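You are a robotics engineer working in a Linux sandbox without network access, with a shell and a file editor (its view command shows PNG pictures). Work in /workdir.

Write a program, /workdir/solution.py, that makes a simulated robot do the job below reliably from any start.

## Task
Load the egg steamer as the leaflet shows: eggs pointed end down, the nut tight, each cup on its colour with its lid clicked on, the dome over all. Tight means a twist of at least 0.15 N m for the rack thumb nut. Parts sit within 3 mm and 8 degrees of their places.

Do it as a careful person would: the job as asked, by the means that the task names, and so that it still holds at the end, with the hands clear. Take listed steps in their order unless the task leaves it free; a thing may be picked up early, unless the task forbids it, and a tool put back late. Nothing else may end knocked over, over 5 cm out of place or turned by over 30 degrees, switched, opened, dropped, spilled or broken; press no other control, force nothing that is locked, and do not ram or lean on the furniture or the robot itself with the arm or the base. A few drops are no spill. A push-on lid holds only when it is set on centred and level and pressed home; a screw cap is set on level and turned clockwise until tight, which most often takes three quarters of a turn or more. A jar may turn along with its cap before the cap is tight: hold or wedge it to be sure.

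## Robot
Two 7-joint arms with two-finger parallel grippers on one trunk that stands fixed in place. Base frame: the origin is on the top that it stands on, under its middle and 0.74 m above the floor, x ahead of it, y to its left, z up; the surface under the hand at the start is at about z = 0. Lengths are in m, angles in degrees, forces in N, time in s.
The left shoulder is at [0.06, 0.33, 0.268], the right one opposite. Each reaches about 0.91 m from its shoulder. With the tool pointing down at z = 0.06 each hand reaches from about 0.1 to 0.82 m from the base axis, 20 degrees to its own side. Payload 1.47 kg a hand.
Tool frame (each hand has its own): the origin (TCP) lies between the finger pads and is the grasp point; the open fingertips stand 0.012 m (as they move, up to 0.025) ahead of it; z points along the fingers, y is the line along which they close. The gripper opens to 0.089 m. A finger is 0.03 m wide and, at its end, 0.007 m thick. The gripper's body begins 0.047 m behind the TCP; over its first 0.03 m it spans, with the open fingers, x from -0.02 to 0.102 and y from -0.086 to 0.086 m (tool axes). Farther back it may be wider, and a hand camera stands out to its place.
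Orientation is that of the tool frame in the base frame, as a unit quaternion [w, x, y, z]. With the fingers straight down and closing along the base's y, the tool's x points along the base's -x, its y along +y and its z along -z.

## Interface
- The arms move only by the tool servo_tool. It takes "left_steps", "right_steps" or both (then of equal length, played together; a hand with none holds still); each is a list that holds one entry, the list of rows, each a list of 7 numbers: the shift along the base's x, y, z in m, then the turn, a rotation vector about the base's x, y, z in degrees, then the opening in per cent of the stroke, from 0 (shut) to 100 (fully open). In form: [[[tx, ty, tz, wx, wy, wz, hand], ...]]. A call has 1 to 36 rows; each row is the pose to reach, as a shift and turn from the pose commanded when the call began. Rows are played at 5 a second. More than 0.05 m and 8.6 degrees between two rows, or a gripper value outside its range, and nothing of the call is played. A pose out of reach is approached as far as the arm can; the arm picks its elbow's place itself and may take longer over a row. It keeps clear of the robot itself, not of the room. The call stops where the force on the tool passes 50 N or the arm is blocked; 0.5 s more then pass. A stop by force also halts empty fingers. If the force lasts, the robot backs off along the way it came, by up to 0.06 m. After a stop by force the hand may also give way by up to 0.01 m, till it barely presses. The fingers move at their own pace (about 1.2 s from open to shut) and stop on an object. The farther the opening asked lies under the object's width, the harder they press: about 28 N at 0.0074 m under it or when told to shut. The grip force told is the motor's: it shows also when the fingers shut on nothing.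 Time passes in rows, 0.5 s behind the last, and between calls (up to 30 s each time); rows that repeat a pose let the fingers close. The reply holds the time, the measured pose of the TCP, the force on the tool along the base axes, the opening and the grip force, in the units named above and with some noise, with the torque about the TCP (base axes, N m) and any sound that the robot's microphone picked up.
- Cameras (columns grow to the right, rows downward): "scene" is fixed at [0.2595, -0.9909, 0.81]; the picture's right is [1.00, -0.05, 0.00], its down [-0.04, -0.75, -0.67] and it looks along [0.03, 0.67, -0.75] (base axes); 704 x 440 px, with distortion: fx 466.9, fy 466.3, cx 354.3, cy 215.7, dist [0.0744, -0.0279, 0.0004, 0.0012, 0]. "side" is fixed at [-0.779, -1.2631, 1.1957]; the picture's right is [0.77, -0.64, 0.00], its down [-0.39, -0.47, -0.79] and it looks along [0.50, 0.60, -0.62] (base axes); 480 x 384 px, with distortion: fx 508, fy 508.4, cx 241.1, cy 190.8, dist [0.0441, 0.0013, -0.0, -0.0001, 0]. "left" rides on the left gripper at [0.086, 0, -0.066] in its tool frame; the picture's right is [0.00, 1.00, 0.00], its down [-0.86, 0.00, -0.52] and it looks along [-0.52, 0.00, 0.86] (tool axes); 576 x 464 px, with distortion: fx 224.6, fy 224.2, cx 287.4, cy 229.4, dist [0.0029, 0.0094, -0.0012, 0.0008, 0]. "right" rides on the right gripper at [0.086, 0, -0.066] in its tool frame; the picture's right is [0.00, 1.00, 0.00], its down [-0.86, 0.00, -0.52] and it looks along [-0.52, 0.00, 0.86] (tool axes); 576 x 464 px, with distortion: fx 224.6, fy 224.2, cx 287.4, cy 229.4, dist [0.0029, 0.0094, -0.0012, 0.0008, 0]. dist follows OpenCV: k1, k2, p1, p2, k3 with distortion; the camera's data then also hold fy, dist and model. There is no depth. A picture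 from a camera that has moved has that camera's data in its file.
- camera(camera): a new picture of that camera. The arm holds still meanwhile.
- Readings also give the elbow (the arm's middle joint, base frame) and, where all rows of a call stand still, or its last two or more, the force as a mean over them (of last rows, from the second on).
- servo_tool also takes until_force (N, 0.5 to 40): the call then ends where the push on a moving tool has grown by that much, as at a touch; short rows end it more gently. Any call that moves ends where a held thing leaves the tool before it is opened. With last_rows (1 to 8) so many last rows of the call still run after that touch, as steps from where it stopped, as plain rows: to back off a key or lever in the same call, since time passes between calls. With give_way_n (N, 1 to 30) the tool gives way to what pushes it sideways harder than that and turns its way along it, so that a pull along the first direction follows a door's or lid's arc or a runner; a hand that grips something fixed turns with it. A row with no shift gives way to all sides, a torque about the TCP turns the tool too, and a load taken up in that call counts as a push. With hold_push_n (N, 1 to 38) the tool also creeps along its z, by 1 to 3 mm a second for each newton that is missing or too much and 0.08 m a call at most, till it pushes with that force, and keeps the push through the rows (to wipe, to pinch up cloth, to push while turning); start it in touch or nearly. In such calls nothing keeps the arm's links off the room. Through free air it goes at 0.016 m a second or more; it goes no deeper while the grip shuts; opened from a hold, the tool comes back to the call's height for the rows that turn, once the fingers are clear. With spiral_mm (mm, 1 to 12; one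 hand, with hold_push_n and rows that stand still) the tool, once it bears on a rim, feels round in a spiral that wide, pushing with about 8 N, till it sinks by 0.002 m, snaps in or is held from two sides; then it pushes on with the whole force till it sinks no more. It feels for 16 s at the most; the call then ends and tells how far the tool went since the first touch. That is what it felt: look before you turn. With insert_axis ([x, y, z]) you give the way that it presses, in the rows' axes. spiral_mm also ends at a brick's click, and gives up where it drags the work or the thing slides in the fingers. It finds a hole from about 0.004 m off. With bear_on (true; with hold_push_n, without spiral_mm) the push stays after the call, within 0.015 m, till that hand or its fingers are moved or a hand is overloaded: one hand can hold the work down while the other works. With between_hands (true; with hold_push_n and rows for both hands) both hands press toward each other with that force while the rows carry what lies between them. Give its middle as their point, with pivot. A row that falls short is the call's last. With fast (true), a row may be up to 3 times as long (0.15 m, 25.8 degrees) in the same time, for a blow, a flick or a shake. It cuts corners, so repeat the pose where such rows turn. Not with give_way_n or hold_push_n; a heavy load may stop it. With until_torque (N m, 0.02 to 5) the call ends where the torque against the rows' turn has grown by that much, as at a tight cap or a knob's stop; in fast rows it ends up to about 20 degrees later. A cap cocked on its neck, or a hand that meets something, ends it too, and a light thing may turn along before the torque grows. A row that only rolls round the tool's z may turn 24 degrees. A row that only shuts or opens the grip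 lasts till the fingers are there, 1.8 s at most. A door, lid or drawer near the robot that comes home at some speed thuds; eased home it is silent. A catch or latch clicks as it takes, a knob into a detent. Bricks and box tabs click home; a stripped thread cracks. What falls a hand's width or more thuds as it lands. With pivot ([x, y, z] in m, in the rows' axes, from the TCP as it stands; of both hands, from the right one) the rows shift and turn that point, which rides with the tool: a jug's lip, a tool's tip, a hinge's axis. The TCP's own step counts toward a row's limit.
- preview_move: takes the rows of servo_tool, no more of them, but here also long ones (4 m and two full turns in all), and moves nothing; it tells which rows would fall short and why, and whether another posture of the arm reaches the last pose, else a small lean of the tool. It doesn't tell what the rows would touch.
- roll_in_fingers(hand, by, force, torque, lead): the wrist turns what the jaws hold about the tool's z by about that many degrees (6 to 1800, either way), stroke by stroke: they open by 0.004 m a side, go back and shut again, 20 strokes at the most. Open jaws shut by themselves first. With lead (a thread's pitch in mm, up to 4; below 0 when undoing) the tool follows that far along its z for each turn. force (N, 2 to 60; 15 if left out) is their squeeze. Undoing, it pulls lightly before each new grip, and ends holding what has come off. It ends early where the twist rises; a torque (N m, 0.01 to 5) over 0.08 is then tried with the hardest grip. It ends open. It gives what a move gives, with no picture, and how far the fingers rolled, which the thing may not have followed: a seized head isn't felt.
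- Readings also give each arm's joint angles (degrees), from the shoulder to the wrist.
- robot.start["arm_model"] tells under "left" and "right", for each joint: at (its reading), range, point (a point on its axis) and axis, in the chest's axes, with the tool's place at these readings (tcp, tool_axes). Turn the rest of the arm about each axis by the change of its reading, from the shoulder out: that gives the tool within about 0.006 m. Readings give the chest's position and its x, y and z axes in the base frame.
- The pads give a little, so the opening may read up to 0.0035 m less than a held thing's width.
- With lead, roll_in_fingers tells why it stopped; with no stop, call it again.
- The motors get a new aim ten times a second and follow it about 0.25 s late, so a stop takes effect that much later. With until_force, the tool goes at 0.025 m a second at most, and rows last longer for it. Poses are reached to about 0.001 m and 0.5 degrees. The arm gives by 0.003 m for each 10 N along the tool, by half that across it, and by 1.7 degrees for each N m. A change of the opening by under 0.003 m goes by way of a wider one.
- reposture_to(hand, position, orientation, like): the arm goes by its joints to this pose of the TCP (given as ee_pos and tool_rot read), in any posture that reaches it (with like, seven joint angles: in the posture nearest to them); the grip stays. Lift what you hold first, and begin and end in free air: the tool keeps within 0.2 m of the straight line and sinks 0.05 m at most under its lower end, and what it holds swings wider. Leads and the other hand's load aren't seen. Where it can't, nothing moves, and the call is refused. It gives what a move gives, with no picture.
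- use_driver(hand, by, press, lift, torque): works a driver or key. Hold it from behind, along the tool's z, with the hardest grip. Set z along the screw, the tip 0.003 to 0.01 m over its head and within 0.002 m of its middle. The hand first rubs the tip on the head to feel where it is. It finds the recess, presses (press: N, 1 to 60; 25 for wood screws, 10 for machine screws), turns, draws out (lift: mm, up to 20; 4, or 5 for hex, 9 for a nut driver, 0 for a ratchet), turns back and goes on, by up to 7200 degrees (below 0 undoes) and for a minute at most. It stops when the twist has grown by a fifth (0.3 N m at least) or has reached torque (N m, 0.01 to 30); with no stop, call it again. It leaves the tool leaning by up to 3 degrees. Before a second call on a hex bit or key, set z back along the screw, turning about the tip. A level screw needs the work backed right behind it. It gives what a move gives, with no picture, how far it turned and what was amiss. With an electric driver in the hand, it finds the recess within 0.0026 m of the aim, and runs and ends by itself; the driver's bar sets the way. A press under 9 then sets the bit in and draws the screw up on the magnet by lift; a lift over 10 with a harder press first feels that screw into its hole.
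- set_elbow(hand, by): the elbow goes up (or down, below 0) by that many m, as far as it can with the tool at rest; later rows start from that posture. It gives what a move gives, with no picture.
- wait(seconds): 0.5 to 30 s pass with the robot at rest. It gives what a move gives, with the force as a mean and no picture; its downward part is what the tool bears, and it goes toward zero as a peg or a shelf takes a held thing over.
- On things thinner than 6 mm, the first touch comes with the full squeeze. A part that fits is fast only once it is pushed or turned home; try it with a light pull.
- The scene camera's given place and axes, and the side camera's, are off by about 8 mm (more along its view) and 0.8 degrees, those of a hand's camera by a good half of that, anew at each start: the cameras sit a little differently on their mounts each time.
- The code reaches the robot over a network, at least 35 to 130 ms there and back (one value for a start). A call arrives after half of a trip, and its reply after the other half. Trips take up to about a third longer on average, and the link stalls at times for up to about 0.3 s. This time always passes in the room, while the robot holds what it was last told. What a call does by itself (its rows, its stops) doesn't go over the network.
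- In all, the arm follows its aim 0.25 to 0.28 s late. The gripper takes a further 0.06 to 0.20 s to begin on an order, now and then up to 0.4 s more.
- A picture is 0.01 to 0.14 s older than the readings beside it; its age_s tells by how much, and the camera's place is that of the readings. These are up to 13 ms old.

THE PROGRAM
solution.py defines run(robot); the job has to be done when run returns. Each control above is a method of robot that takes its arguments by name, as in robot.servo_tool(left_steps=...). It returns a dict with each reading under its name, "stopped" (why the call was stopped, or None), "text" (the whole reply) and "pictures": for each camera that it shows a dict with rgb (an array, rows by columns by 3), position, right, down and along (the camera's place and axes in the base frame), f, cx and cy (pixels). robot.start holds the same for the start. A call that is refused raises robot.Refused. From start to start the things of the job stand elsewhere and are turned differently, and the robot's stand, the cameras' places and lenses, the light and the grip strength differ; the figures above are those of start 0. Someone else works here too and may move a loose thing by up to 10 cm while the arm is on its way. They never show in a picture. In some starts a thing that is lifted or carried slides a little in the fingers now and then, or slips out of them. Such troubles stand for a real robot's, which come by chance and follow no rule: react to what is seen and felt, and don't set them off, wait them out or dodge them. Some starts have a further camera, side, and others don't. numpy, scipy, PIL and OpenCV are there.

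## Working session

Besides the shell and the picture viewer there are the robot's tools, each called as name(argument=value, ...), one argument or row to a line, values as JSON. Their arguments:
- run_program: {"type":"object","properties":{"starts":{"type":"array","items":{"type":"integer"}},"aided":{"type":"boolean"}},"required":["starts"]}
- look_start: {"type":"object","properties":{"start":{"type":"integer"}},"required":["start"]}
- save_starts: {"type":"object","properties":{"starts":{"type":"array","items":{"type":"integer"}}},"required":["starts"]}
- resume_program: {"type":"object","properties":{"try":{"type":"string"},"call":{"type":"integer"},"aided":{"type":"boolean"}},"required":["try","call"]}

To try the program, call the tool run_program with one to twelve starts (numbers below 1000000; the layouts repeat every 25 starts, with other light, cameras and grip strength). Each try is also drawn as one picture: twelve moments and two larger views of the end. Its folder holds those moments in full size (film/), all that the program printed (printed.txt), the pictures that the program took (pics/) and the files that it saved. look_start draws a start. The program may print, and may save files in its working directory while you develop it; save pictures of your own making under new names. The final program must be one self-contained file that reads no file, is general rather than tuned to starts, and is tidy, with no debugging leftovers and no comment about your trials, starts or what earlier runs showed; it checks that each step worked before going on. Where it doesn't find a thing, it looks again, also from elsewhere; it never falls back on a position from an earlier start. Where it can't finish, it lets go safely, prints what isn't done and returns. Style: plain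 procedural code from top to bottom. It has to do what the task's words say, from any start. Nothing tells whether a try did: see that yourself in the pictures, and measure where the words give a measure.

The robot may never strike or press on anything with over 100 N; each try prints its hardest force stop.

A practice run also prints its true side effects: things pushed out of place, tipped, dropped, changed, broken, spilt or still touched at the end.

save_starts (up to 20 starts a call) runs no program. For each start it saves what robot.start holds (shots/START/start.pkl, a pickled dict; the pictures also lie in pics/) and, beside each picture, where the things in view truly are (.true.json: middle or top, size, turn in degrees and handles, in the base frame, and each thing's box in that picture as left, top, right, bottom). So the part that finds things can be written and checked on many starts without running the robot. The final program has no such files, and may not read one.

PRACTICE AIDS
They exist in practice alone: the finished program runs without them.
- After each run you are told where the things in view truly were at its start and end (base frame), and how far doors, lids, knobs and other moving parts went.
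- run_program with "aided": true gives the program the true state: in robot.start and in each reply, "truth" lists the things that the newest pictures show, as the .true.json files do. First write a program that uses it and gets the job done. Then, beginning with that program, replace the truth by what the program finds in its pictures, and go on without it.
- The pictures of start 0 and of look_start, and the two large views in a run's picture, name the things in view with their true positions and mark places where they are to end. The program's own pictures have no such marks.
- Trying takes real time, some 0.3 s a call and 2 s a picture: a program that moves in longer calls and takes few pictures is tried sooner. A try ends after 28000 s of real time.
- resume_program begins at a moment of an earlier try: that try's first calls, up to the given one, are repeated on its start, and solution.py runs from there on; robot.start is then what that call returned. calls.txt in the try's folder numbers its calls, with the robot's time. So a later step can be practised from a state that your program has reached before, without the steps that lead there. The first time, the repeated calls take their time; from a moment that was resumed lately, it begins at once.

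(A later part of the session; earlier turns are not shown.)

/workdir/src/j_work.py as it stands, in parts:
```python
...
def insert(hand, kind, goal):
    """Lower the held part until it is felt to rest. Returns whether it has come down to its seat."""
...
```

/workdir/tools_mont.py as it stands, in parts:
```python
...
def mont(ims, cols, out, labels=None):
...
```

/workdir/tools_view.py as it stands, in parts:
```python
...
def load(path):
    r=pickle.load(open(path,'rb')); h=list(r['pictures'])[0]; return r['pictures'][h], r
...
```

run_program(
  starts=[200,202,204,205,206,207,209,211,213,215,222,223],
)

```text
start 200: the program ran to its end; ended at 1226 s after 495 calls; force stops 0; side effects: none; picture: runs/035_start200/film.png
truly, at the start (base frame, m): egg steamer base middle [0.32, -0.209, 0.039], turned -80.0 degrees; egg rack middle [0.398, 0.052, 0.01], turned -58.0 degrees; brown egg middle [0.164, 0.069, 0.032], turned -91.0 degrees; brown egg middle [0.163, 0.011, 0.032], turned -91.0 degrees; brown egg middle [0.163, -0.047, 0.032], turned -91.0 degrees; brown egg middle [0.222, 0.068, 0.032], turned -91.0 degrees; brown egg middle [0.221, 0.01, 0.032], turned -91.0 degrees; brown egg middle [0.221, -0.048, 0.032], turned -91.0 degrees; tier post middle [0.123, 0.2, 0.041], turned -76.0 degrees; cup rack middle [0.36, 0.268, 0.01], turned -119.0 degrees; green egg bite cup middle [0.161, -0.291, 0.015], turned -113.0 degrees; orange egg bite cup middle [0.19, -0.368, 0.015], turned -117.0 degrees; green egg bite cup middle [0.319, -0.392, 0.015], turned -81.0 degrees; orange egg bite cup middle [0.236, -0.449, 0.015], turned -91.0 degrees; steamer dome middle [0.457, -0.43, 0.075], turned -88.0 degrees; rack thumb nut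 middle [0.203, 0.199, 0.009], turned -102.0 degrees
truly, at the end (base frame, m): egg steamer base middle [0.32, -0.209, 0.039], turned -80.0 degrees; egg rack middle [0.321, -0.209, 0.05], turned -80.0 degrees; brown egg middle [0.272, -0.189, 0.072], turned -147.0 degrees; brown egg middle [0.312, -0.156, 0.072], turned -153.0 degrees; brown egg middle [0.362, -0.176, 0.072], turned 153.0 degrees; brown egg middle [0.28, -0.244, 0.072], turned -147.0 degrees; brown egg middle [0.33, -0.261, 0.072], turned 171.0 degrees; brown egg middle [0.372, -0.228, 0.072], turned -129.0 degrees; tier post middle [0.32, -0.209, 0.101], turned -79.0 degrees; cup rack middle [0.32, -0.209, 0.118], turned 100.0 degrees; green egg bite cup middle [0.361, -0.238, 0.127], turned -174.0 degrees; orange egg bite cup middle [0.347, -0.169, 0.127], turned -90.0 degrees; green egg bite cup middle [0.279, -0.182, 0.127], turned 20.0 degrees; orange egg bite cup middle [0.292, -0.25, 0.127], turned -39.0 degrees; steamer dome middle [0.321, -0.209, 0.121], turned -152.0 degrees; rack thumb nut middle [0.32, -0.209, 0.137], turned -48.0 degrees
The steamer is loaded.

start 202: the program ran to its end; ended at 1216 s after 504 calls; force stops 0; side effects: none; picture: runs/035_start202/film.png
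truly, at the start (base frame, m): egg steamer base middle [0.251, -0.248, 0.039], turned -68.0 degrees; egg rack middle [0.333, -0.002, 0.01], turned -79.0 degrees; brown egg middle [0.111, 0.06, 0.032], turned -88.0 degrees; brown egg middle [0.112, 0.002, 0.032], turned -88.0 degrees; brown egg middle [0.114, -0.056, 0.032], turned -88.0 degrees; brown egg middle [0.169, 0.062, 0.032], turned -88.0 degrees; brown egg middle [0.17, 0.004, 0.032], turned -88.0 degrees; brown egg middle [0.172, -0.054, 0.032], turned -88.0 degrees; tier post middle [0.152, 0.138, 0.041], turned -68.0 degrees; cup rack middle [0.343, 0.2, 0.01], turned -91.0 degrees; green egg bite cup middle [0.072, -0.421, 0.015], turned -109.0 degrees; orange egg bite cup middle [0.151, -0.518, 0.015], turned -116.0 degrees; green egg bite cup middle [0.206, -0.433, 0.015], turned -103.0 degrees; orange egg bite cup middle [0.238, -0.515, 0.015], turned -89.0 degrees; steamer dome middle [0.395, -0.513, 0.075], turned -109.0 degrees; rack thumb nut middle [0.043, 0.124, 0.009], turned -110.0 degrees
truly, at the end (base frame, m): egg steamer base middle [0.251, -0.248, 0.039], turned -68.0 degrees; egg rack middle [0.251, -0.248, 0.05], turned -67.0 degrees; brown egg middle [0.272, -0.296, 0.072], turned -154.0 degrees; brown egg middle [0.23, -0.198, 0.072], turned -109.0 degrees; brown egg middle [0.282, -0.205, 0.072], turned -156.0 degrees; brown egg middle [0.219, -0.29, 0.072], turned -119.0 degrees; brown egg middle [0.198, -0.241, 0.072], turned -59.0 degrees; brown egg middle [0.303, -0.253, 0.072], turned -113.0 degrees; tier post middle [0.251, -0.248, 0.101], turned 110.0 degrees; cup rack middle [0.251, -0.248, 0.118], turned -69.0 degrees; green egg bite cup middle [0.295, -0.269,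 0.127], turned -83.0 degrees; orange egg bite cup middle [0.231, -0.294, 0.127], turned -27.0 degrees; green egg bite cup middle [0.208, -0.228, 0.127], turned -41.0 degrees; orange egg bite cup middle [0.273, -0.204, 0.127], turned 55.0 degrees; steamer dome middle [0.252, -0.249, 0.121], turned -157.0 degrees; rack thumb nut middle [0.251, -0.248, 0.137], turned 143.0 degrees
cup rack: it slipped out of the fingers
The steamer is loaded.

start 204: the program ran to its end; ended at 1147 s after 476 calls; force stops 0; side effects: none; picture: runs/035_start204/film.png
truly, at the start (base frame, m): egg steamer base middle [0.284, -0.257, 0.039], turned -95.0 degrees; egg rack middle [0.378, -0.041, 0.01], turned -84.0 degrees; brown egg middle [0.128, 0.012, 0.032], turned -69.0 degrees; brown egg middle [0.149, -0.042, 0.032], turned -69.0 degrees; brown egg middle [0.17, -0.097, 0.032], turned -69.0 degrees; brown egg middle [0.183, 0.033, 0.032], turned -69.0 degrees; brown egg middle [0.203, -0.022, 0.032], turned -69.0 degrees; brown egg middle [0.224, -0.076, 0.032], turned -69.0 degrees; tier post middle [0.214, 0.114, 0.041], turned -50.0 degrees; cup rack middle [0.403, 0.164, 0.01], turned -96.0 degrees; green egg bite cup middle [0.22, -0.409, 0.015], turned -102.0 degrees; orange egg bite cup middle [0.183, -0.511, 0.015], turned -107.0 degrees; green egg bite cup middle [0.312, -0.405, 0.015], turned -75.0 degrees; orange egg bite cup middle [0.311, -0.486, 0.015], turned -121.0 degrees; steamer dome middle [0.512, -0.387, 0.075], turned -72.0 degrees; rack thumb nut middle [0.165, 0.169, 0.009], turned -78.0 degrees
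truly, at the end (base frame, m): egg steamer base middle [0.284, -0.257, 0.039], turned -95.0 degrees; egg rack middle [0.285, -0.258, 0.05], turned -95.0 degrees; brown egg middle [0.289, -0.204, 0.072], turned -140.0 degrees; brown egg middle [0.333, -0.236, 0.072], turned 155.0 degrees; brown egg middle [0.241, -0.226, 0.072], turned -85.0 degrees; brown egg middle [0.281, -0.311, 0.072], turned -139.0 degrees; brown egg middle [0.329, -0.288, 0.072], turned -145.0 degrees; brown egg middle [0.238, -0.28, 0.072], turned -31.0 degrees; tier post middle [0.284, -0.258, 0.101], turned -95.0 degrees; cup rack middle [0.284, -0.257, 0.118], turned -96.0 degrees; green egg bite cup middle [0.316, -0.295, 0.127], turned -157.0 degrees; orange egg bite cup middle [0.323, -0.226, 0.127], turned -54.0 degrees; green egg bite cup middle [0.255, -0.219, 0.127], turned -104.0 degrees; orange egg bite cup middle [0.246, -0.288, 0.127], turned -91.0 degrees; steamer dome middle [0.286, -0.258, 0.121], turned -139.0 degrees; rack thumb nut middle [0.284, -0.258, 0.137], turned -139.0 degrees
The steamer is loaded.

start 205: the program ran to its end; ended at 1139 s after 440 calls; force stops 0; side effects: none; picture: runs/035_start205/film.png
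truly, at the start (base frame, m): egg steamer base middle [0.264, -0.26, 0.039], turned -67.0 degrees; egg rack middle [0.392, -0.031, 0.01], turned -79.0 degrees; brown egg middle [0.106, 0.03, 0.032], turned -72.0 degrees; brown egg middle [0.124, -0.025, 0.032], turned -72.0 degrees; brown egg middle [0.141, -0.08, 0.032], turned -72.0 degrees; brown egg middle [0.161, 0.048, 0.032], turned -72.0 degrees; brown egg middle [0.179, -0.007, 0.032], turned -72.0 degrees; brown egg middle [0.197, -0.063, 0.032], turned -72.0 degrees; tier post middle [0.224, 0.115, 0.041], turned -51.0 degrees; cup rack middle [0.385, 0.226, 0.01], turned -95.0 degrees; green egg bite cup middle [0.18, -0.426, 0.015], turned -81.0 degrees; orange egg bite cup middle [0.226, -0.514, 0.015], turned -83.0 degrees; green egg bite cup middle [0.325, -0.436, 0.015], turned -72.0 degrees; orange egg bite cup middle [0.257, -0.421, 0.015], turned -86.0 degrees; steamer dome middle [0.549, -0.394, 0.075], turned -113.0 degrees; rack thumb nut middle [0.142, 0.219, 0.009], turned -59.0 degrees
truly, at the end (base frame, m): egg steamer base middle [0.264, -0.26, 0.039], turned -67.0 degrees; egg rack middle [0.265, -0.26, 0.05], turned -66.0 degrees; brown egg middle [0.212, -0.255, 0.072], turned -109.0 degrees; brown egg middle [0.318, -0.266, 0.072], turned -43.0 degrees; brown egg middle [0.296, -0.218, 0.072], turned 179.0 degrees; brown egg middle [0.234, -0.304, 0.072], turned -175.0 degrees; brown egg middle [0.244, -0.212, 0.072], turned -109.0 degrees; brown egg middle [0.287, -0.309, 0.072], turned -169.0 degrees; tier post middle [0.264, -0.26, 0.101], turned -68.0 degrees; cup rack middle [0.264, -0.261, 0.118], turned -68.0 degrees; green egg bite cup middle [0.31, -0.279, 0.127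], turned -102.0 degrees; orange egg bite cup middle [0.284, -0.216, 0.127], turned -7.0 degrees; green egg bite cup middle [0.219, -0.241, 0.127], turned -44.0 degrees; orange egg bite cup middle [0.245, -0.306, 0.127], turned -34.0 degrees; steamer dome middle [0.265, -0.261, 0.121], turned -179.0 degrees; rack thumb nut middle [0.264, -0.26, 0.137], turned -99.0 degrees
The steamer is loaded.

start 206: the program ran to its end; ended at 1111 s after 452 calls; force stops 0; side effects: none; picture: runs/035_start206/film.png
truly, at the start (base frame, m): egg steamer base middle [0.323, -0.268, 0.039], turned -91.0 degrees; egg rack middle [0.402, -0.056, 0.01], turned -72.0 degrees; brown egg middle [0.1, -0.023, 0.032], turned -92.0 degrees; brown egg middle [0.098, -0.081, 0.032], turned -92.0 degrees; brown egg middle [0.096, -0.139, 0.032], turned -92.0 degrees; brown egg middle [0.158, -0.026, 0.032], turned -92.0 degrees; brown egg middle [0.156, -0.084, 0.032], turned -92.0 degrees; brown egg middle [0.154, -0.141, 0.032], turned -92.0 degrees; tier post middle [0.127, 0.082, 0.041], turned -53.0 degrees; cup rack middle [0.357, 0.171, 0.01], turned -142.0 degrees; green egg bite cup middle [0.164, -0.341, 0.015], turned -83.0 degrees; orange egg bite cup middle [0.198, -0.437, 0.015], turned -81.0 degrees; green egg bite cup middle [0.314, -0.411, 0.015], turned -87.0 degrees; orange egg bite cup middle [0.246, -0.516, 0.015], turned -69.0 degrees; steamer dome middle [0.449, -0.475, 0.075], turned -87.0 degrees; rack thumb nut middle [0.161, 0.201, 0.009], turned -104.0 degrees
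truly, at the end (base frame, m): egg steamer base middle [0.323, -0.268, 0.039], turned -91.0 degrees; egg rack middle [0.323, -0.268, 0.05], turned -91.0 degrees; brown egg middle [0.324, -0.214, 0.072], turned -117.0 degrees; brown egg middle [0.323, -0.32, 0.072], turned 104.0 degrees; brown egg middle [0.37, -0.242, 0.072], turned 128.0 degrees; brown egg middle [0.276, -0.294, 0.072], turned -154.0 degrees; brown egg middle [0.277, -0.24, 0.072], turned -76.0 degrees; brown egg middle [0.368, -0.295, 0.072], turned -136.0 degrees; tier post middle [0.323, -0.268, 0.101], turned -92.0 degrees; cup rack middle [0.323, -0.268, 0.118], turned -94.0 degrees; green egg bite cup middle [0.356, -0.306, 0.127], turned -136.0 degrees; orange egg bite cup middle [0.359, -0.236, 0.127], turned -42.0 degrees; green egg bite cup middle [0.292, -0.232, 0.127], turned 0.0 degrees; orange egg bite cup middle [0.287, -0.3, 0.127], turned -25.0 degrees; steamer dome middle [0.322, -0.268, 0.121], turned -161.0 degrees; rack thumb nut middle [0.323, -0.268, 0.137], turned -169.0 degrees
The steamer is loaded.

start 207: the program ran to its end; ended at 1202 s after 478 calls; force stops 0; side effects: none; picture: runs/035_start207/film.png
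truly, at the start (base frame, m): egg steamer base middle [0.257, -0.263, 0.039], turned -104.0 degrees; egg rack middle [0.365, 0.01, 0.01], turned -70.0 degrees; brown egg middle [0.155, 0.056, 0.032], turned -93.0 degrees; brown egg middle [0.151, -0.002, 0.032], turned -93.0 degrees; brown egg middle [0.148, -0.06, 0.032], turned -93.0 degrees; brown egg middle [0.212, 0.053, 0.032], turned -93.0 degrees; brown egg middle [0.209, -0.005, 0.032], turned -93.0 degrees; brown egg middle [0.206, -0.063, 0.032], turned -93.0 degrees; tier post middle [0.161, 0.161, 0.041], turned -43.0 degrees; cup rack middle [0.304, 0.213, 0.01], turned -132.0 degrees; green egg bite cup middle [0.108, -0.429, 0.015], turned -104.0 degrees; orange egg bite cup middle [0.139, -0.51, 0.015], turned -87.0 degrees; green egg bite cup middle [0.243, -0.422, 0.015], turned -79.0 degrees; orange egg bite cup middle [0.205, -0.518, 0.015], turned -81.0 degrees; steamer dome middle [0.385, -0.492, 0.075], turned -96.0 degrees; rack thumb nut middle [0.055, 0.094, 0.009], turned -56.0 degrees
truly, at the end (base frame, m): egg steamer base middle [0.257, -0.263, 0.039], turned -104.0 degrees; egg rack middle [0.257, -0.263, 0.05], turned -104.0 degrees; brown egg middle [0.205, -0.277, 0.072], turned 157.0 degrees; brown egg middle [0.295, -0.3, 0.072], turned 133.0 degrees; brown egg middle [0.307, -0.25, 0.072], turned -107.0 degrees; brown egg middle [0.243, -0.315, 0.072], turned -153.0 degrees; brown egg middle [0.219, -0.226, 0.072], turned -90.0 degrees; brown egg middle [0.27, -0.211, 0.072], turned -150.0 degrees; tier post middle [0.257, -0.263, 0.101], turned 75.0 degrees; cup rack middle [0.257, -0.263, 0.118], turned -106.0 degrees; green egg bite cup middle [0.281, -0.306, 0.127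], turned -119.0 degrees; orange egg bite cup middle [0.3, -0.239, 0.127], turned -31.0 degrees; green egg bite cup middle [0.234, -0.22, 0.127], turned -17.0 degrees; orange egg bite cup middle [0.215, -0.286, 0.127], turned -14.0 degrees; steamer dome middle [0.257, -0.263, 0.121], turned -148.0 degrees; rack thumb nut middle [0.257, -0.263, 0.137], turned 176.0 degrees
lid: it is not where it was seen last
The steamer is loaded.

start 209: the program ran to its end; ended at 1247 s after 496 calls; force stops 0; side effects: none; picture: runs/035_start209/film.png
truly, at the start (base frame, m): egg steamer base middle [0.236, -0.263, 0.039], turned -108.0 degrees; egg rack middle [0.365, 0.01, 0.01], turned -70.0 degrees; brown egg middle [0.122, 0.033, 0.032], turned -70.0 degrees; brown egg middle [0.141, -0.022, 0.032], turned -70.0 degrees; brown egg middle [0.161, -0.076, 0.032], turned -70.0 degrees; brown egg middle [0.176, 0.053, 0.032], turned -70.0 degrees; brown egg middle [0.196, -0.002, 0.032], turned -70.0 degrees; brown egg middle [0.215, -0.057, 0.032], turned -70.0 degrees; tier post middle [0.04, 0.119, 0.041], turned -88.0 degrees; cup rack middle [0.306, 0.188, 0.01], turned -94.0 degrees; green egg bite cup middle [0.121, -0.429, 0.015], turned -70.0 degrees; orange egg bite cup middle [0.046, -0.487, 0.015], turned -111.0 degrees; green egg bite cup middle [0.198, -0.441, 0.015], turned -63.0 degrees; orange egg bite cup middle [0.233, -0.512, 0.015], turned -91.0 degrees; steamer dome middle [0.376, -0.54, 0.075], turned -83.0 degrees; rack thumb nut middle [0.16, 0.215, 0.009], turned -84.0 degrees
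truly, at the end (base frame, m): egg steamer base middle [0.236, -0.263, 0.039], turned -108.0 degrees; egg rack middle [0.237, -0.263, 0.05], turned -107.0 degrees; brown egg middle [0.273, -0.302, 0.072], turned -135.0 degrees; brown egg middle [0.252, -0.212, 0.072], turned -147.0 degrees; brown egg middle [0.288, -0.252, 0.072], turned -40.0 degrees; brown egg middle [0.186, -0.274, 0.072], turned -111.0 degrees; brown egg middle [0.221, -0.314, 0.072], turned -147.0 degrees; brown egg middle [0.201, -0.223, 0.072], turned -15.0 degrees; tier post middle [0.236, -0.263, 0.101], turned 71.0 degrees; cup rack middle [0.236, -0.263, 0.118], turned -109.0 degrees; green egg bite cup middle [0.257, -0.307, 0.127], turned -77.0 degrees; orange egg bite cup middle [0.281, -0.242, 0.127], turned -22.0 degrees; green egg bite cup middle [0.214, -0.219, 0.127], turned -28.0 degrees; orange egg bite cup middle [0.192, -0.283, 0.127], turned 63.0 degrees; steamer dome middle [0.236, -0.262, 0.121], turned -83.0 degrees; rack thumb nut middle [0.236, -0.263, 0.137], turned -111.0 degrees
The steamer is loaded.

start 211: the program ran to its end; ended at 1286 s after 513 calls; force stops 0; side effects: none; picture: runs/035_start211/film.png
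truly, at the start (base frame, m): egg steamer base middle [0.361, -0.17, 0.039], turned -71.0 degrees; egg rack middle [0.432, 0.083, 0.01], turned -91.0 degrees; brown egg middle [0.116, 0.119, 0.032], turned -78.0 degrees; brown egg middle [0.128, 0.063, 0.032], turned -78.0 degrees; brown egg middle [0.14, 0.006, 0.032], turned -78.0 degrees; brown egg middle [0.173, 0.131, 0.032], turned -78.0 degrees; brown egg middle [0.185, 0.075, 0.032], turned -78.0 degrees; brown egg middle [0.197, 0.018, 0.032], turned -78.0 degrees; tier post middle [0.141, 0.216, 0.041], turned -45.0 degrees; cup rack middle [0.44, 0.318, 0.01], turned -90.0 degrees; green egg bite cup middle [0.199, -0.304, 0.015], turned -95.0 degrees; orange egg bite cup middle [0.231, -0.396, 0.015], turned -102.0 degrees; green egg bite cup middle [0.284, -0.33, 0.015], turned -90.0 degrees; orange egg bite cup middle [0.338, -0.408, 0.015], turned -113.0 degrees; steamer dome middle [0.521, -0.394, 0.075], turned -75.0 degrees; rack thumb nut middle [0.174, 0.281, 0.009], turned -128.0 degrees
truly, at the end (base frame, m): egg steamer base middle [0.361, -0.17, 0.039], turned -71.0 degrees; egg rack middle [0.361, -0.17, 0.05], turned -71.0 degrees; brown egg middle [0.413, -0.18, 0.072], turned 146.0 degrees; brown egg middle [0.309, -0.161, 0.072], turned -77.0 degrees; brown egg middle [0.396, -0.129, 0.072], turned 163.0 degrees; brown egg middle [0.378, -0.22, 0.072], turned -107.0 degrees; brown egg middle [0.327, -0.211, 0.072], turned 163.0 degrees; brown egg middle [0.344, -0.121, 0.072], turned -113.0 degrees; tier post middle [0.361, -0.17, 0.101], turned 110.0 degrees; cup rack middle [0.361, -0.171, 0.118], turned -70.0 degrees; green egg bite cup middle [0.406, -0.191, 0.127], turned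 -166.0 degrees; orange egg bite cup middle [0.381, -0.126, 0.127], turned -56.0 degrees; green egg bite cup middle [0.318, -0.15, 0.127], turned -123.0 degrees; orange egg bite cup middle [0.342, -0.214, 0.127], turned -50.0 degrees; steamer dome middle [0.362, -0.17, 0.121], turned -40.0 degrees; rack thumb nut middle [0.361, -0.17, 0.137], turned 75.0 degrees
dome: it slipped out of the fingers
The steamer is loaded.

start 213: the program ran to its end; ended at 1196 s after 488 calls; force stops 0; side effects: none; picture: runs/035_start213/film.png
truly, at the start (base frame, m): egg steamer base middle [0.311, -0.285, 0.039], turned -84.0 degrees; egg rack middle [0.348, -0.059, 0.01], turned -63.0 degrees; brown egg middle [0.128, 0.011, 0.032], turned -100.0 degrees; brown egg middle [0.119, -0.047, 0.032], turned -100.0 degrees; brown egg middle [0.109, -0.104, 0.032], turned -100.0 degrees; brown egg middle [0.185, 0.001, 0.032], turned -100.0 degrees; brown egg middle [0.176, -0.056, 0.032], turned -100.0 degrees; brown egg middle [0.166, -0.113, 0.032], turned -100.0 degrees; tier post middle [0.091, 0.136, 0.041], turned -64.0 degrees; cup rack middle [0.356, 0.16, 0.01], turned -94.0 degrees; green egg bite cup middle [0.143, -0.409, 0.015], turned -74.0 degrees; orange egg bite cup middle [0.11, -0.507, 0.015], turned -102.0 degrees; green egg bite cup middle [0.235, -0.432, 0.015], turned -77.0 degrees; orange egg bite cup middle [0.233, -0.507, 0.015], turned -107.0 degrees; steamer dome middle [0.439, -0.52, 0.075], turned -87.0 degrees; rack thumb nut middle [0.19, 0.202, 0.009], turned -109.0 degrees
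truly, at the end (base frame, m): egg steamer base middle [0.311, -0.285, 0.039], turned -84.0 degrees; egg rack middle [0.312, -0.286, 0.05], turned -84.0 degrees; brown egg middle [0.264, -0.263, 0.072], turned -87.0 degrees; brown egg middle [0.356, -0.255, 0.072], turned 170.0 degrees; brown egg middle [0.361, -0.307, 0.072], turned -173.0 degrees; brown egg middle [0.27, -0.317, 0.072], turned -130.0 degrees; brown egg middle [0.317, -0.339, 0.072], turned 170.0 degrees; brown egg middle [0.307, -0.233, 0.072], turned -129.0 degrees; tier post middle [0.311, -0.286, 0.101], turned 96.0 degrees; cup rack middle [0.311, -0.286, 0.118], turned -86.0 degrees; green egg bite cup middle [0.348, -0.318, 0.127], turned -107.0 degrees; orange egg bite cup middle [0.343, -0.249, 0.127], turned -20.0 degrees; green egg bite cup middle [0.275, -0.255, 0.127], turned -97.0 degrees; orange egg bite cup middle [0.28, -0.324, 0.127], turned -47.0 degrees; steamer dome middle [0.313, -0.285, 0.121], turned -166.0 degrees; rack thumb nut middle [0.311, -0.286, 0.137], turned 173.0 degrees
The steamer is loaded.

start 215: the program ran to its end; ended at 1277 s after 492 calls; force stops 0; side effects: none; picture: runs/035_start215/film.png
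truly, at the start (base frame, m): egg steamer base middle [0.349, -0.169, 0.039], turned -75.0 degrees; egg rack middle [0.386, 0.127, 0.01], turned -86.0 degrees; brown egg middle [0.134, 0.175, 0.032], turned -81.0 degrees; brown egg middle [0.143, 0.117, 0.032], turned -81.0 degrees; brown egg middle [0.152, 0.06, 0.032], turned -81.0 degrees; brown egg middle [0.191, 0.184, 0.032], turned -81.0 degrees; brown egg middle [0.2, 0.127, 0.032], turned -81.0 degrees; brown egg middle [0.209, 0.069, 0.032], turned -81.0 degrees; tier post middle [0.171, 0.261, 0.041], turned -52.0 degrees; cup rack middle [0.413, 0.277, 0.01], turned -90.0 degrees; green egg bite cup middle [0.138, -0.235, 0.015], turned -56.0 degrees; orange egg bite cup middle [0.166, -0.351, 0.015], turned -99.0 degrees; green egg bite cup middle [0.271, -0.333, 0.015], turned -96.0 degrees; orange egg bite cup middle [0.384, -0.391, 0.015], turned -79.0 degrees; steamer dome middle [0.527, -0.39, 0.075], turned -102.0 degrees; rack thumb nut middle [0.265, 0.331, 0.009], turned -55.0 degrees
truly, at the end (base frame, m): egg steamer base middle [0.349, -0.169, 0.039], turned -75.0 degrees; egg rack middle [0.35, -0.168, 0.05], turned -75.0 degrees; brown egg middle [0.387, -0.131, 0.072], turned -91.0 degrees; brown egg middle [0.337, -0.116, 0.072], turned -139.0 degrees; brown egg middle [0.363, -0.218, 0.072], turned 162.0 degrees; brown egg middle [0.401, -0.183, 0.072], turned -42.0 degrees; brown egg middle [0.311, -0.206, 0.072], turned -138.0 degrees; brown egg middle [0.299, -0.153, 0.072], turned -60.0 degrees; tier post middle [0.349, -0.169, 0.101], turned 104.0 degrees; cup rack middle [0.349, -0.169, 0.118], turned -77.0 degrees; green egg bite cup middle [0.39, -0.194, 0.127], turned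 -171.0 degrees; orange egg bite cup middle [0.376, -0.128, 0.127], turned -68.0 degrees; green egg bite cup middle [0.308, -0.142, 0.127], turned -137.0 degrees; orange egg bite cup middle [0.325, -0.21, 0.127], turned 65.0 degrees; steamer dome middle [0.351, -0.168, 0.121], turned -160.0 degrees; rack thumb nut middle [0.349, -0.169, 0.137], turned 135.0 degrees
cup rack: it is not where it was seen last
The steamer is loaded.

start 222: the program ran to its end; ended at 1189 s after 487 calls; force stops 0; side effects: none; picture: runs/035_start222/film.png
truly, at the start (base frame, m): egg steamer base middle [0.278, -0.258, 0.039], turned -87.0 degrees; egg rack middle [0.377, -0.004, 0.01], turned -90.0 degrees; brown egg middle [0.138, 0.066, 0.032], turned -111.0 degrees; brown egg middle [0.117, 0.012, 0.032], turned -111.0 degrees; brown egg middle [0.096, -0.042, 0.032], turned -111.0 degrees; brown egg middle [0.192, 0.045, 0.032], turned -111.0 degrees; brown egg middle [0.171, -0.009, 0.032], turned -111.0 degrees; brown egg middle [0.15, -0.063, 0.032], turned -111.0 degrees; tier post middle [0.233, 0.138, 0.041], turned -95.0 degrees; cup rack middle [0.386, 0.21, 0.01], turned -110.0 degrees; green egg bite cup middle [0.145, -0.412, 0.015], turned -128.0 degrees; orange egg bite cup middle [0.134, -0.491, 0.015], turned -108.0 degrees; green egg bite cup middle [0.259, -0.398, 0.015], turned -90.0 degrees; orange egg bite cup middle [0.226, -0.476, 0.015], turned -108.0 degrees; steamer dome middle [0.436, -0.52, 0.075], turned -81.0 degrees; rack thumb nut middle [0.217, 0.245, 0.009], turned -104.0 degrees
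truly, at the end (base frame, m): egg steamer base middle [0.278, -0.258, 0.039], turned -87.0 degrees; egg rack middle [0.278, -0.257, 0.05], turned -87.0 degrees; brown egg middle [0.234, -0.285, 0.072], turned 149.0 degrees; brown egg middle [0.276, -0.205, 0.072], turned -162.0 degrees; brown egg middle [0.325, -0.281, 0.072], turned -9.0 degrees; brown egg middle [0.231, -0.232, 0.072], turned -78.0 degrees; brown egg middle [0.281, -0.311, 0.072], turned -162.0 degrees; brown egg middle [0.322, -0.228, 0.072], turned 102.0 degrees; tier post middle [0.278, -0.258, 0.101], turned -89.0 degrees; cup rack middle [0.278, -0.258, 0.118], turned -90.0 degrees; green egg bite cup middle [0.313, -0.293, 0.127], turned -160.0 degrees; orange egg bite cup middle [0.314, -0.224, 0.127], turned -34.0 degrees; green egg bite cup middle [0.244, -0.224, 0.127], turned -89.0 degrees; orange egg bite cup middle [0.244, -0.293, 0.127], turned -59.0 degrees; steamer dome middle [0.279, -0.258, 0.121], turned -150.0 degrees; rack thumb nut middle [0.278, -0.258, 0.137], turned -172.0 degrees
egg: it slipped out of the fingers
The steamer is loaded.

start 223: the program ran to its end; ended at 1149 s after 479 calls; force stops 0; side effects: none; picture: runs/035_start223/film.png
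truly, at the start (base frame, m): egg steamer base middle [0.353, -0.267, 0.039], turned -80.0 degrees; egg rack middle [0.382, -0.004, 0.01], turned -66.0 degrees; brown egg middle [0.145, 0.033, 0.032], turned -87.0 degrees; brown egg middle [0.148, -0.025, 0.032], turned -87.0 degrees; brown egg middle [0.151, -0.083, 0.032], turned -87.0 degrees; brown egg middle [0.203, 0.036, 0.032], turned -87.0 degrees; brown egg middle [0.206, -0.022, 0.032], turned -87.0 degrees; brown egg middle [0.209, -0.08, 0.032], turned -87.0 degrees; tier post middle [0.224, 0.181, 0.041], turned -104.0 degrees; cup rack middle [0.392, 0.234, 0.01], turned -103.0 degrees; green egg bite cup middle [0.201, -0.319, 0.015], turned -78.0 degrees; orange egg bite cup middle [0.166, -0.409, 0.015], turned -114.0 degrees; green egg bite cup middle [0.264, -0.468, 0.015], turned -91.0 degrees; orange egg bite cup middle [0.361, -0.506, 0.015], turned -124.0 degrees; steamer dome middle [0.534, -0.488, 0.075], turned -91.0 degrees; rack thumb nut middle [0.222, 0.121, 0.009], turned -75.0 degrees
truly, at the end (base frame, m): egg steamer base middle [0.353, -0.267, 0.039], turned -80.0 degrees; egg rack middle [0.353, -0.267, 0.05], turned -80.0 degrees; brown egg middle [0.302, -0.25, 0.072], turned 80.0 degrees; brown egg middle [0.344, -0.213, 0.072], turned 163.0 degrees; brown egg middle [0.394, -0.231, 0.072], turned 103.0 degrees; brown egg middle [0.312, -0.302, 0.072], turned 169.0 degrees; brown egg middle [0.363, -0.32, 0.072], turned 169.0 degrees; brown egg middle [0.404, -0.284, 0.072], turned -125.0 degrees; tier post middle [0.353, -0.267, 0.101], turned -80.0 degrees; cup rack middle [0.352, -0.267, 0.118], turned -81.0 degrees; green egg bite cup middle [0.392, -0.297, 0.127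], turned -102.0 degrees; orange egg bite cup middle [0.38, -0.228, 0.127], turned -57.0 degrees; green egg bite cup middle [0.313, -0.239, 0.127], turned -101.0 degrees; orange egg bite cup middle [0.322, -0.306, 0.127], turned -74.0 degrees; steamer dome middle [0.353, -0.268, 0.121], turned -166.0 degrees; rack thumb nut middle [0.353, -0.267, 0.137], turned 131.0 degrees
The steamer is loaded.
```

```bash
cd /workdir; ls runs/035_start211 runs/035_start211/film; ls runs/035_start211/pics | tail -30 | tr '\n' ' '; cat runs/035_start211/printed.txt; grep -n "roll_in" runs/035_start211/calls.txt | cut -c1-250; tail -4 runs/035_start211/calls.txt | cut -c1-200; cat tools_mont.py
```

```text
runs/035_start211:
calls.txt
film
film.png
pics
printed.txt
solution.py

runs/035_start211/film:
00_0s.png
01_45s.png
02_88s.png
03_121s.png
04_196s.png
05_279s.png
06_395s.png
07_548s.png
08_816s.png
09_962s.png
10_1128s.png
11_1286s.png
491_right.json 491_right.png 496_right.json 496_right.png 502_right.json 502_right.png 512_right.json 512_right.png 516_right.json 516_right.png 521_right.json 521_right.png 528_right.json 528_right.png 532_right.json 532_right.png 539_right.json 539_right.png 541_right.json 541_right.png 544_right.json 544_right.png 547_right.json 547_right.png 550_right.json 550_right.png 557_right.json 557_right.png 562_right.json 562_right.png dome: it slipped out of the fingers
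The steamer is loaded.
305:305 755.9 s roll_in_fingers
306:306 816.2 s roll_in_fingers
307:307 850.5 s roll_in_fingers
510 1280.6 s servo_tool
511 1283.6 s servo_tool
512 1284.9 s servo_tool
513 1286.1 s reposture_to
import sys, cv2, numpy as np
def mont(ims, cols, out, labels=None):
    h=max(i.shape[0] for i in ims); w=max(i.shape[1] for i in ims)
    rows=(len(ims)+cols-1)//cols
    M=np.zeros((rows*h,cols*w,3),np.uint8)
    for k,i in enumerate(ims):
        i=i.copy()
        if labels: cv2.putText(i,str(labels[k]),(5,20),0,0.7,(0,255,255),2)
        M[k//cols*h:k//cols*h+i.shape[0],k%cols*w:k%cols*w+i.shape[1]]=i
    cv2.imwrite(out,M)
```

View /workdir/runs/035_start211/film.png

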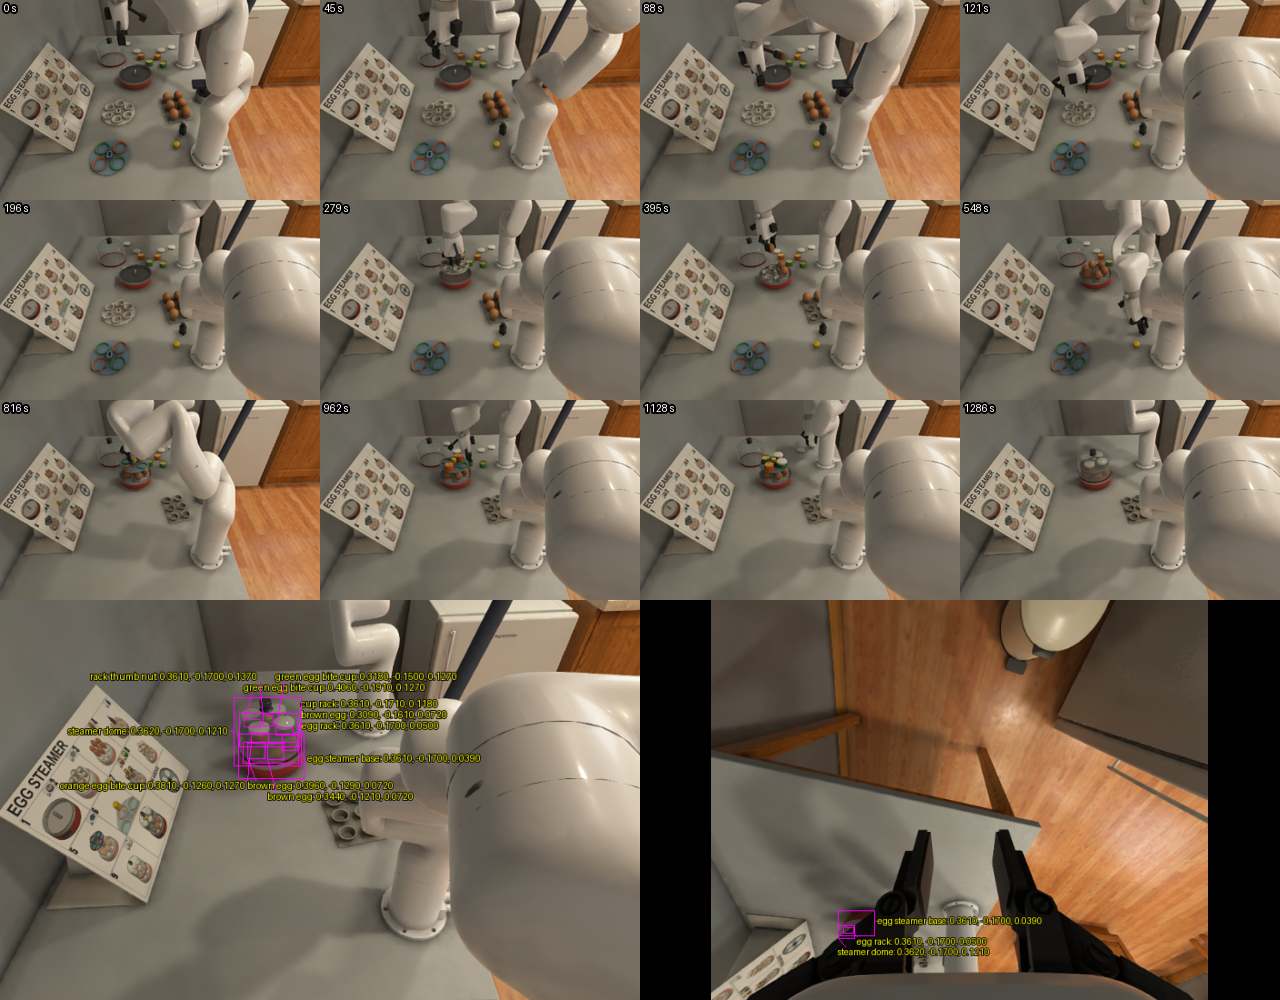

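```bash
cd /workdir && cat > tmp/ends.py <<'E'
import sys,glob,json,cv2,numpy as np
sys.path.insert(0,'/workdir')
from tools_mont import mont
ims,L=[],[]
for d in sorted(glob.glob(f'runs/{sys.argv[1]}_*')):
    f=sorted(glob.glob(d+'/pics/*.png'))[-1]
    im=cv2.imread(f)[90:370,148:428]
    im=(255*np.clip(im/np.percentile(im,99.5),0,1)**.8).astype(np.uint8)
    ims.append(cv2.resize(im,(330,330),interpolation=cv2.INTER_CUBIC)); L.append(d[-3:])
mont(ims,4,'tmp/m.png',L)
E
python3 tmp/ends.py 035
```

```text
(no output)
```

View /workdir/tmp/m.png

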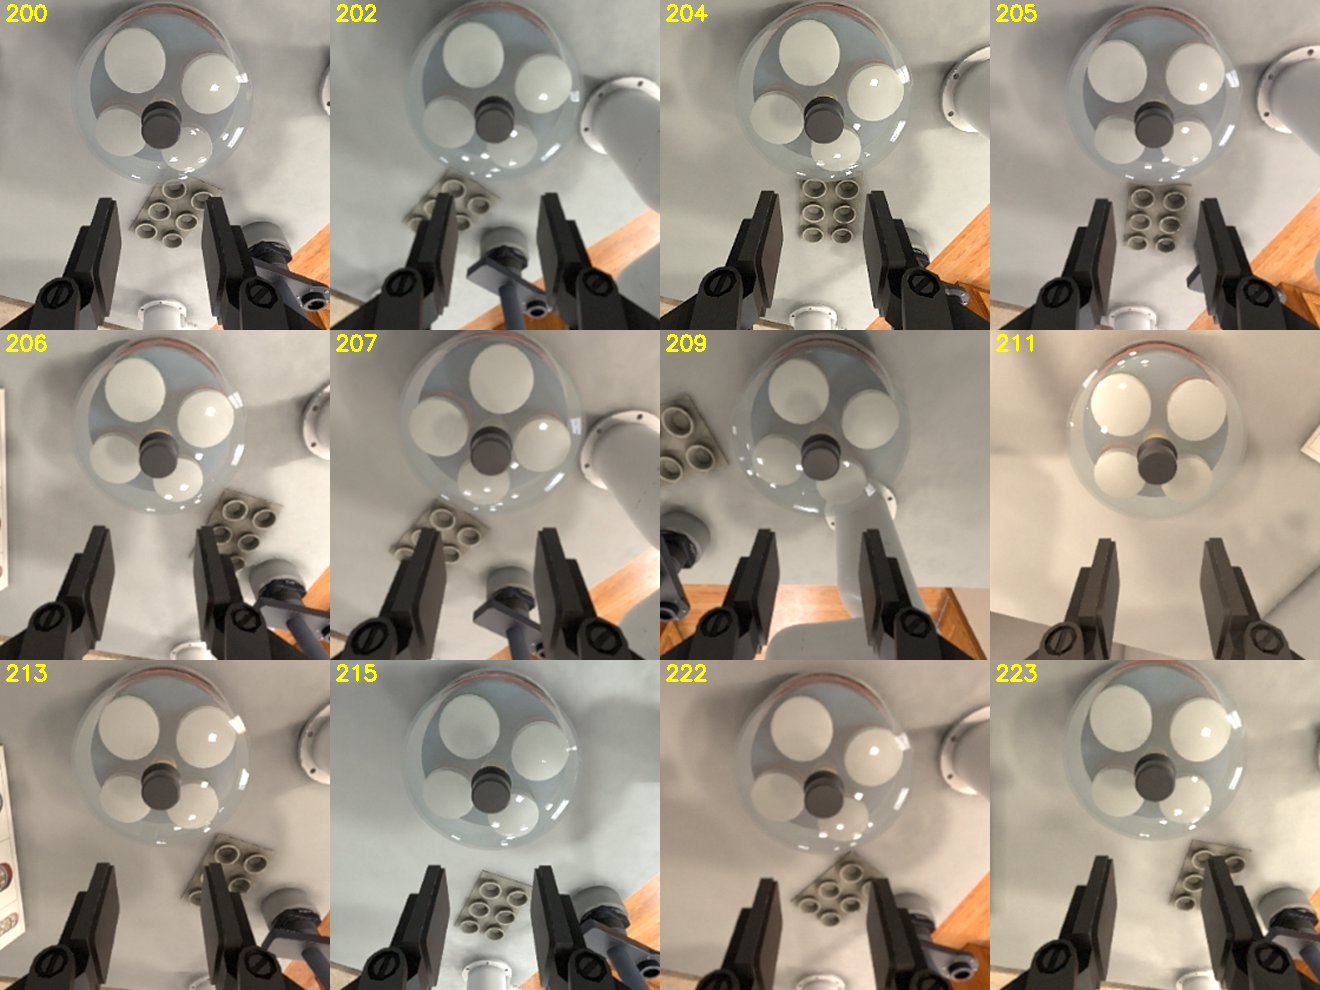

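```bash
cd /workdir && cat > tmp/meas.py <<'E'
import numpy as np,sys
def check(rows):
  for line in rows.strip().split('\n'):
    s,*p=line.split('|'); b,er,eg,po,cr,cu,do,nu=[np.array(x.split(),float) for x in p]
    w=lambda a,p=180:(a+p/2)%p-p/2
    ring=lambda c,r,a:c[:2]+r*np.c_[np.cos(np.radians(a)),np.sin(np.radians(a))]
    d=lambda P,S:max(np.linalg.norm(S-q,axis=1).min() for q in P)
    cu=cu.reshape(4,2)
    print(s,'eggs %.1f'%d(eg.reshape(6,2),ring(er,53.1,er[2]+np.arange(0,360,60))),'green %.1f'%d(cu[::2],ring(cr,49,cr[2]+np.array([45,225]))),'orange %.1f'%d(cu[1::2],ring(cr,49,cr[2]+np.array([135,315]))),
      'racks/post/nut %.1f'%max(np.linalg.norm(x[:2]-b[:2]) for x in (er,po,cr,nu)),'dome %.1f'%np.linalg.norm(do-b[:2]),'turns',[int(w(x[2]-b[2])) for x in (er,po,cr)])
if __name__=='__main__': check('''
200|320 -209 -80|321 -209 -80|272 -189 312 -156 362 -176 280 -244 330 -261 372 -228|320 -209 -79|320 -209 100|361 -238 347 -169 279 -182 292 -250|321 -209|320 -209
202|251 -248 -68|251 -248 -67|272 -296 230 -198 282 -205 219 -290 198 -241 303 -253|251 -248 110|251 -248 -69|295 -269 231 -294 208 -228 273 -204|252 -249|251 -248
204|284 -257 -95|285 -258 -95|289 -204 333 -236 241 -226 281 -311 329 -288 238 -280|284 -258 -95|284 -257 -96|316 -295 323 -226 255 -219 246 -288|286 -258|284 -258
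205|264 -260 -67|265 -260 -66|212 -255 318 -266 296 -218 234 -304 244 -212 287 -309|264 -260 -68|264 -261 -68|310 -279 284 -216 219 -241 245 -306|265 -261|264 -260
206|323 -268 -91|323 -268 -91|324 -214 323 -320 370 -242 276 -294 277 -240 368 -295|323 -268 -92|323 -268 -94|356 -306 359 -236 292 -232 287 -300|322 -268|323 -268
207|257 -263 -104|257 -263 -104|205 -277 295 -300 307 -250 243 -315 219 -226 270 -211|257 -263 75|257 -263 -106|281 -306 300 -239 234 -220 215 -286|257 -263|257 -263
209|236 -263 -108|237 -263 -107|273 -302 252 -212 288 -252 186 -274 221 -314 201 -223|236 -263 71|236 -263 -109|257 -307 281 -242 214 -219 192 -283|236 -262|236 -263
211|361 -170 -71|361 -170 -71|413 -180 309 -161 396 -129 378 -220 327 -211 344 -121|361 -170 110|361 -171 -70|406 -191 381 -126 318 -150 342 -214|362 -170|361 -170
213|311 -285 -84|312 -286 -84|264 -263 356 -255 361 -307 270 -317 317 -339 307 -233|311 -286 96|311 -286 -86|348 -318 343 -249 275 -255 280 -324|313 -285|311 -286
215|349 -169 -75|350 -168 -75|387 -131 337 -116 363 -218 401 -183 311 -206 299 -153|349 -169 104|349 -169 -77|390 -194 376 -128 308 -142 325 -210|351 -168|349 -169
222|278 -258 -87|278 -257 -87|234 -285 276 -205 325 -281 231 -232 281 -311 322 -228|278 -258 -89|278 -258 -90|313 -293 314 -224 244 -224 244 -293|279 -258|278 -258
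223|353 -267 -80|353 -267 -80|302 -250 344 -213 394 -231 312 -302 363 -320 404 -284|353 -267 -80|352 -267 -81|392 -297 380 -228 313 -239 322 -306|353 -268|353 -267
''')
E
python3 tmp/meas.py; python3 - <<'E'
import glob,cv2,json,numpy as np
from tools_mont import mont
F=sorted(glob.glob('runs/035_start222/pics/*.png'))
for k,f in enumerate(F):
    j=json.load(open(f[:-3]+'json'))
    if 20<k<60: print(k,f[-14:-4],np.round(j['position'],2).tolist(),end='; ')
E
grep -h "dome" runs/026_*/log.txt runs/029_*/log.txt | grep "held\|on_seat" | cut -c1-120 | head -32
```

```text
200 eggs 2.0 green 1.4 orange 1.1 racks/post/nut 1.0 dome 1.0 turns [0, 1, 0]
202 eggs 1.6 green 1.8 orange 2.2 racks/post/nut 0.0 dome 1.4 turns [1, -2, -1]
204 eggs 1.6 green 1.8 orange 0.9 racks/post/nut 1.4 dome 2.2 turns [0, 0, -1]
205 eggs 1.1 green 1.5 orange 0.9 racks/post/nut 1.0 dome 1.4 turns [1, -1, -1]
206 eggs 1.4 green 1.5 orange 1.0 racks/post/nut 0.0 dome 1.0 turns [0, -1, -3]
207 eggs 1.9 green 0.8 orange 1.1 racks/post/nut 0.0 dome 0.0 turns [0, -1, -2]
209 eggs 1.2 green 0.5 orange 1.5 racks/post/nut 1.0 dome 1.0 turns [1, -1, -1]
211 eggs 1.2 green 1.4 orange 2.2 racks/post/nut 1.0 dome 1.0 turns [0, 1, 1]
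213 eggs 1.5 green 1.5 orange 1.5 racks/post/nut 1.4 dome 2.0 turns [0, 0, -2]
215 eggs 1.5 green 1.2 orange 2.0 racks/post/nut 1.4 dome 2.2 turns [0, -1, -2]
222 eggs 1.3 green 0.9 orange 1.5 racks/post/nut 1.0 dome 1.0 turns [0, -2, -3]
223 eggs 1.9 green 1.3 orange 1.4 racks/post/nut 1.0 dome 1.0 turns [0, 0, -1]
21 /090_right [0.38, 0.09, 0.17]; 22 /094_right [0.38, 0.09, 0.09]; 23 /101_right [0.27, -0.17, 0.19]; 24 /110_right [0.27, -0.17, 0.19]; 25 /112_right [0.09, 0.16, 0.17]; 26 /117_right [0.1, 0.15, 0.1]; 27 /124_right [0.33, -0.26, 0.2]; 28 /130_right [0.33, -0.26, 0.2]; 29 /134_right [0.29, 0.09, 0.17]; 30 /141_right [0.28, 0.08, 0.1]; 31 /148_right [0.28, -0.15, 0.22]; 32 /157_right [0.29, -0.15, 0.22]; 33 /159_right [0.27, 0.03, 0.17]; 34 /163_right [0.26, 0.03, 0.1]; 35 /171_right [0.37, -0.36, 0.22]; 36 /180_right [0.37, -0.36, 0.22]; 37 /182_right [0.17, 0.09, 0.18]; 38 /185_right [0.17, 0.09, 0.11]; 39 /192_right [0.37, -0.2, 0.23]; 40 /201_right [0.37, -0.2, 0.23]; 41 /203_right [0.24, -0.02, 0.17]; 42 /206_right [0.24, -0.02, 0.1]; 43 /214_right [0.19, 0.05, 0.21]; 44 /216_right [0.03, -0.04, 0.21]; 45 /221_right [0.26, -0.12, 0.21]; 46 /224_right [0.16, -0.08, 0.2]; 47 /230_right [0.16, -0.08, 0.12]; 48 /238_right [0.35, -0.21, 0.24]; 49 /247_right [0.35, -0.21, 0.24]; 50 /250_right [0.14, 0.05, 0.17]; 51 /254_right [0.14, 0.04, 0.1]; 52 /264_right [0.36, -0.28, 0.26]; 53 /271_right [0.36, -0.28, 0.26]; 54 /274_right [0.24, 0.23, 0.18]; 55 /280_right [0.24, 0.23, 0.11]; 56 /286_right [0.27, -0.16, 0.23]; 57 /293_right [0.27, -0.16, 0.23]; 58 /297_right [0.41, 0.28, 0.19]; 59 /301_right [0.41, 0.28, 0.11]; 1264    held dome m0.87 d [-0.4, 0.7, 0.4] tilt0.2 terr[-0.3, 0.7, 0.5] tilt0
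1284    on_seat dome True [-1.1, 0.1, -0.1] tilt0.3 terr[-0.4, -0.2, -0.1] tilt0
1284    on_seat dome True [-1.1, 0.1, -0.1] tilt0.3 terr[-0.4, -0.2, -0.1] tilt0
1282    held dome m0.80 d [-0.8, -0.6, 0.4] tilt0.2 terr[-0.4, 0.8, 1.2] tilt0
1301    on_seat dome True [-0.6, 0.3, 0.0] tilt0.5 terr[-1.4, -0.6, 0.0] tilt0
1301    on_seat dome True [-0.6, 0.3, 0.0] tilt0.5 terr[-1.4, -0.6, 0.0] tilt0
1270    held dome m0.84 d [-0.6, 0.0, 0.7] tilt0.4 terr[-1.1, 0.2, 1.2] tilt0
1291    on_seat dome True [0.1, -0.3, 0.0] tilt0.5 terr[-1.2, -0.8, 0.0] tilt0
1291    on_seat dome True [0.1, -0.3, 0.0] tilt0.5 terr[-1.2, -0.8, 0.0] tilt0
1453    held dome m0.89 d [-0.5, -0.0, 0.6] tilt0.3 terr[0.2, 0.0, 0.3] tilt0
1471    on_seat dome True [0.4, 0.1, -0.1] tilt0.5 terr[-1.2, -1.0, -0.1] tilt0
1471    on_seat dome True [0.4, 0.1, -0.1] tilt0.5 terr[-1.2, -1.0, -0.1] tilt0
1247    held dome m0.82 d [-0.6, -0.5, 1.1] tilt0.2 terr[-0.6, -0.0, 0.6] tilt0
1266    on_seat dome True [-2.2, -0.3, 0.0] tilt0.3 terr[-0.5, -0.8, 0.0] tilt0
1266    on_seat dome True [-2.2, -0.3, 0.0] tilt0.3 terr[-0.5, -0.8, 0.0] tilt0
1162    held dome m0.81 d [-0.8, -1.2, -0.3] tilt0.8 terr[-1.3, -0.4, 1.9] tilt1
1182    on_seat dome True [-0.1, -0.4, 0.1] tilt0.5 terr[-1.0, -0.2, 0.1] tilt0
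1182    on_seat dome True [-0.1, -0.4, 0.1] tilt0.5 terr[-1.0, -0.2, 0.1] tilt0
1236    held dome m0.85 d [-0.0, -1.0, -6.9] tilt0.3 terr[-0.1, -0.7, 0.5] tilt0
1255    on_seat dome True [0.2, -0.3, 0.1] tilt0.1 terr[-0.2, -0.5, 0.1] tilt0
1255    on_seat dome True [0.2, -0.3, 0.1] tilt0.1 terr[-0.2, -0.5, 0.1] tilt0
1303    held dome m0.86 d [-0.0, 0.2, 0.8] tilt0.2 terr[0.1, -0.0, 1.0] tilt0
1322    on_seat dome True [-0.5, 0.1, 0.0] tilt0.1 terr[0.1, 0.1, 0.0] tilt0
1322    on_seat dome True [-0.5, 0.1, 0.0] tilt0.1 terr[0.1, 0.1, 0.0] tilt0
1280    held dome m0.89 d [-0.4, -0.0, -9.2] tilt0.1 terr[-0.3, 0.6, 0.8] tilt0
1298    on_seat dome True [-0.1, 0.3, 0.2] tilt0.4 terr[-0.8, 0.5, 0.2] tilt0
1298    on_seat dome True [-0.1, 0.3, 0.2] tilt0.4 terr[-0.8, 0.5, 0.2] tilt0
1315    held dome m0.87 d [-0.1, 0.0, 0.7] tilt0.0 terr[0.0, 0.5, 0.8] tilt0
1336    on_seat dome True [0.1, -0.5, 0.2] tilt0.3 terr[0.1, -0.1, 0.2] tilt0
1336    on_seat dome True [0.1, -0.5, 0.2] tilt0.3 terr[0.1, -0.1, 0.2] tilt0
1193    held dome m0.81 d [1.3, 0.4, 0.6] tilt0.5 terr[0.0, 0.5, 0.8] tilt0
1214    on_seat dome True [2.7, -0.2, -0.1] tilt0.1 terr[0.8, -0.1, -0.1] tilt0
```

```bash
cd /workdir && python3 - <<'E'
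import glob,cv2,json,numpy as np
from tools_mont import mont
F=sorted(glob.glob('runs/035_start222/pics/*.png'))
K=[42,43,44,46,49,53,74,78]
ims=[]
for k in K:
    im=cv2.imread(F[k])[70:370,138:438]; im=(255*np.clip(im/np.percentile(im,99.5),0,1)**.8).astype(np.uint8); ims.append(cv2.resize(im,(330,330),interpolation=cv2.INTER_CUBIC))
mont(ims,4,'tmp/m.png',K)
E
```

```text
(no output)
```

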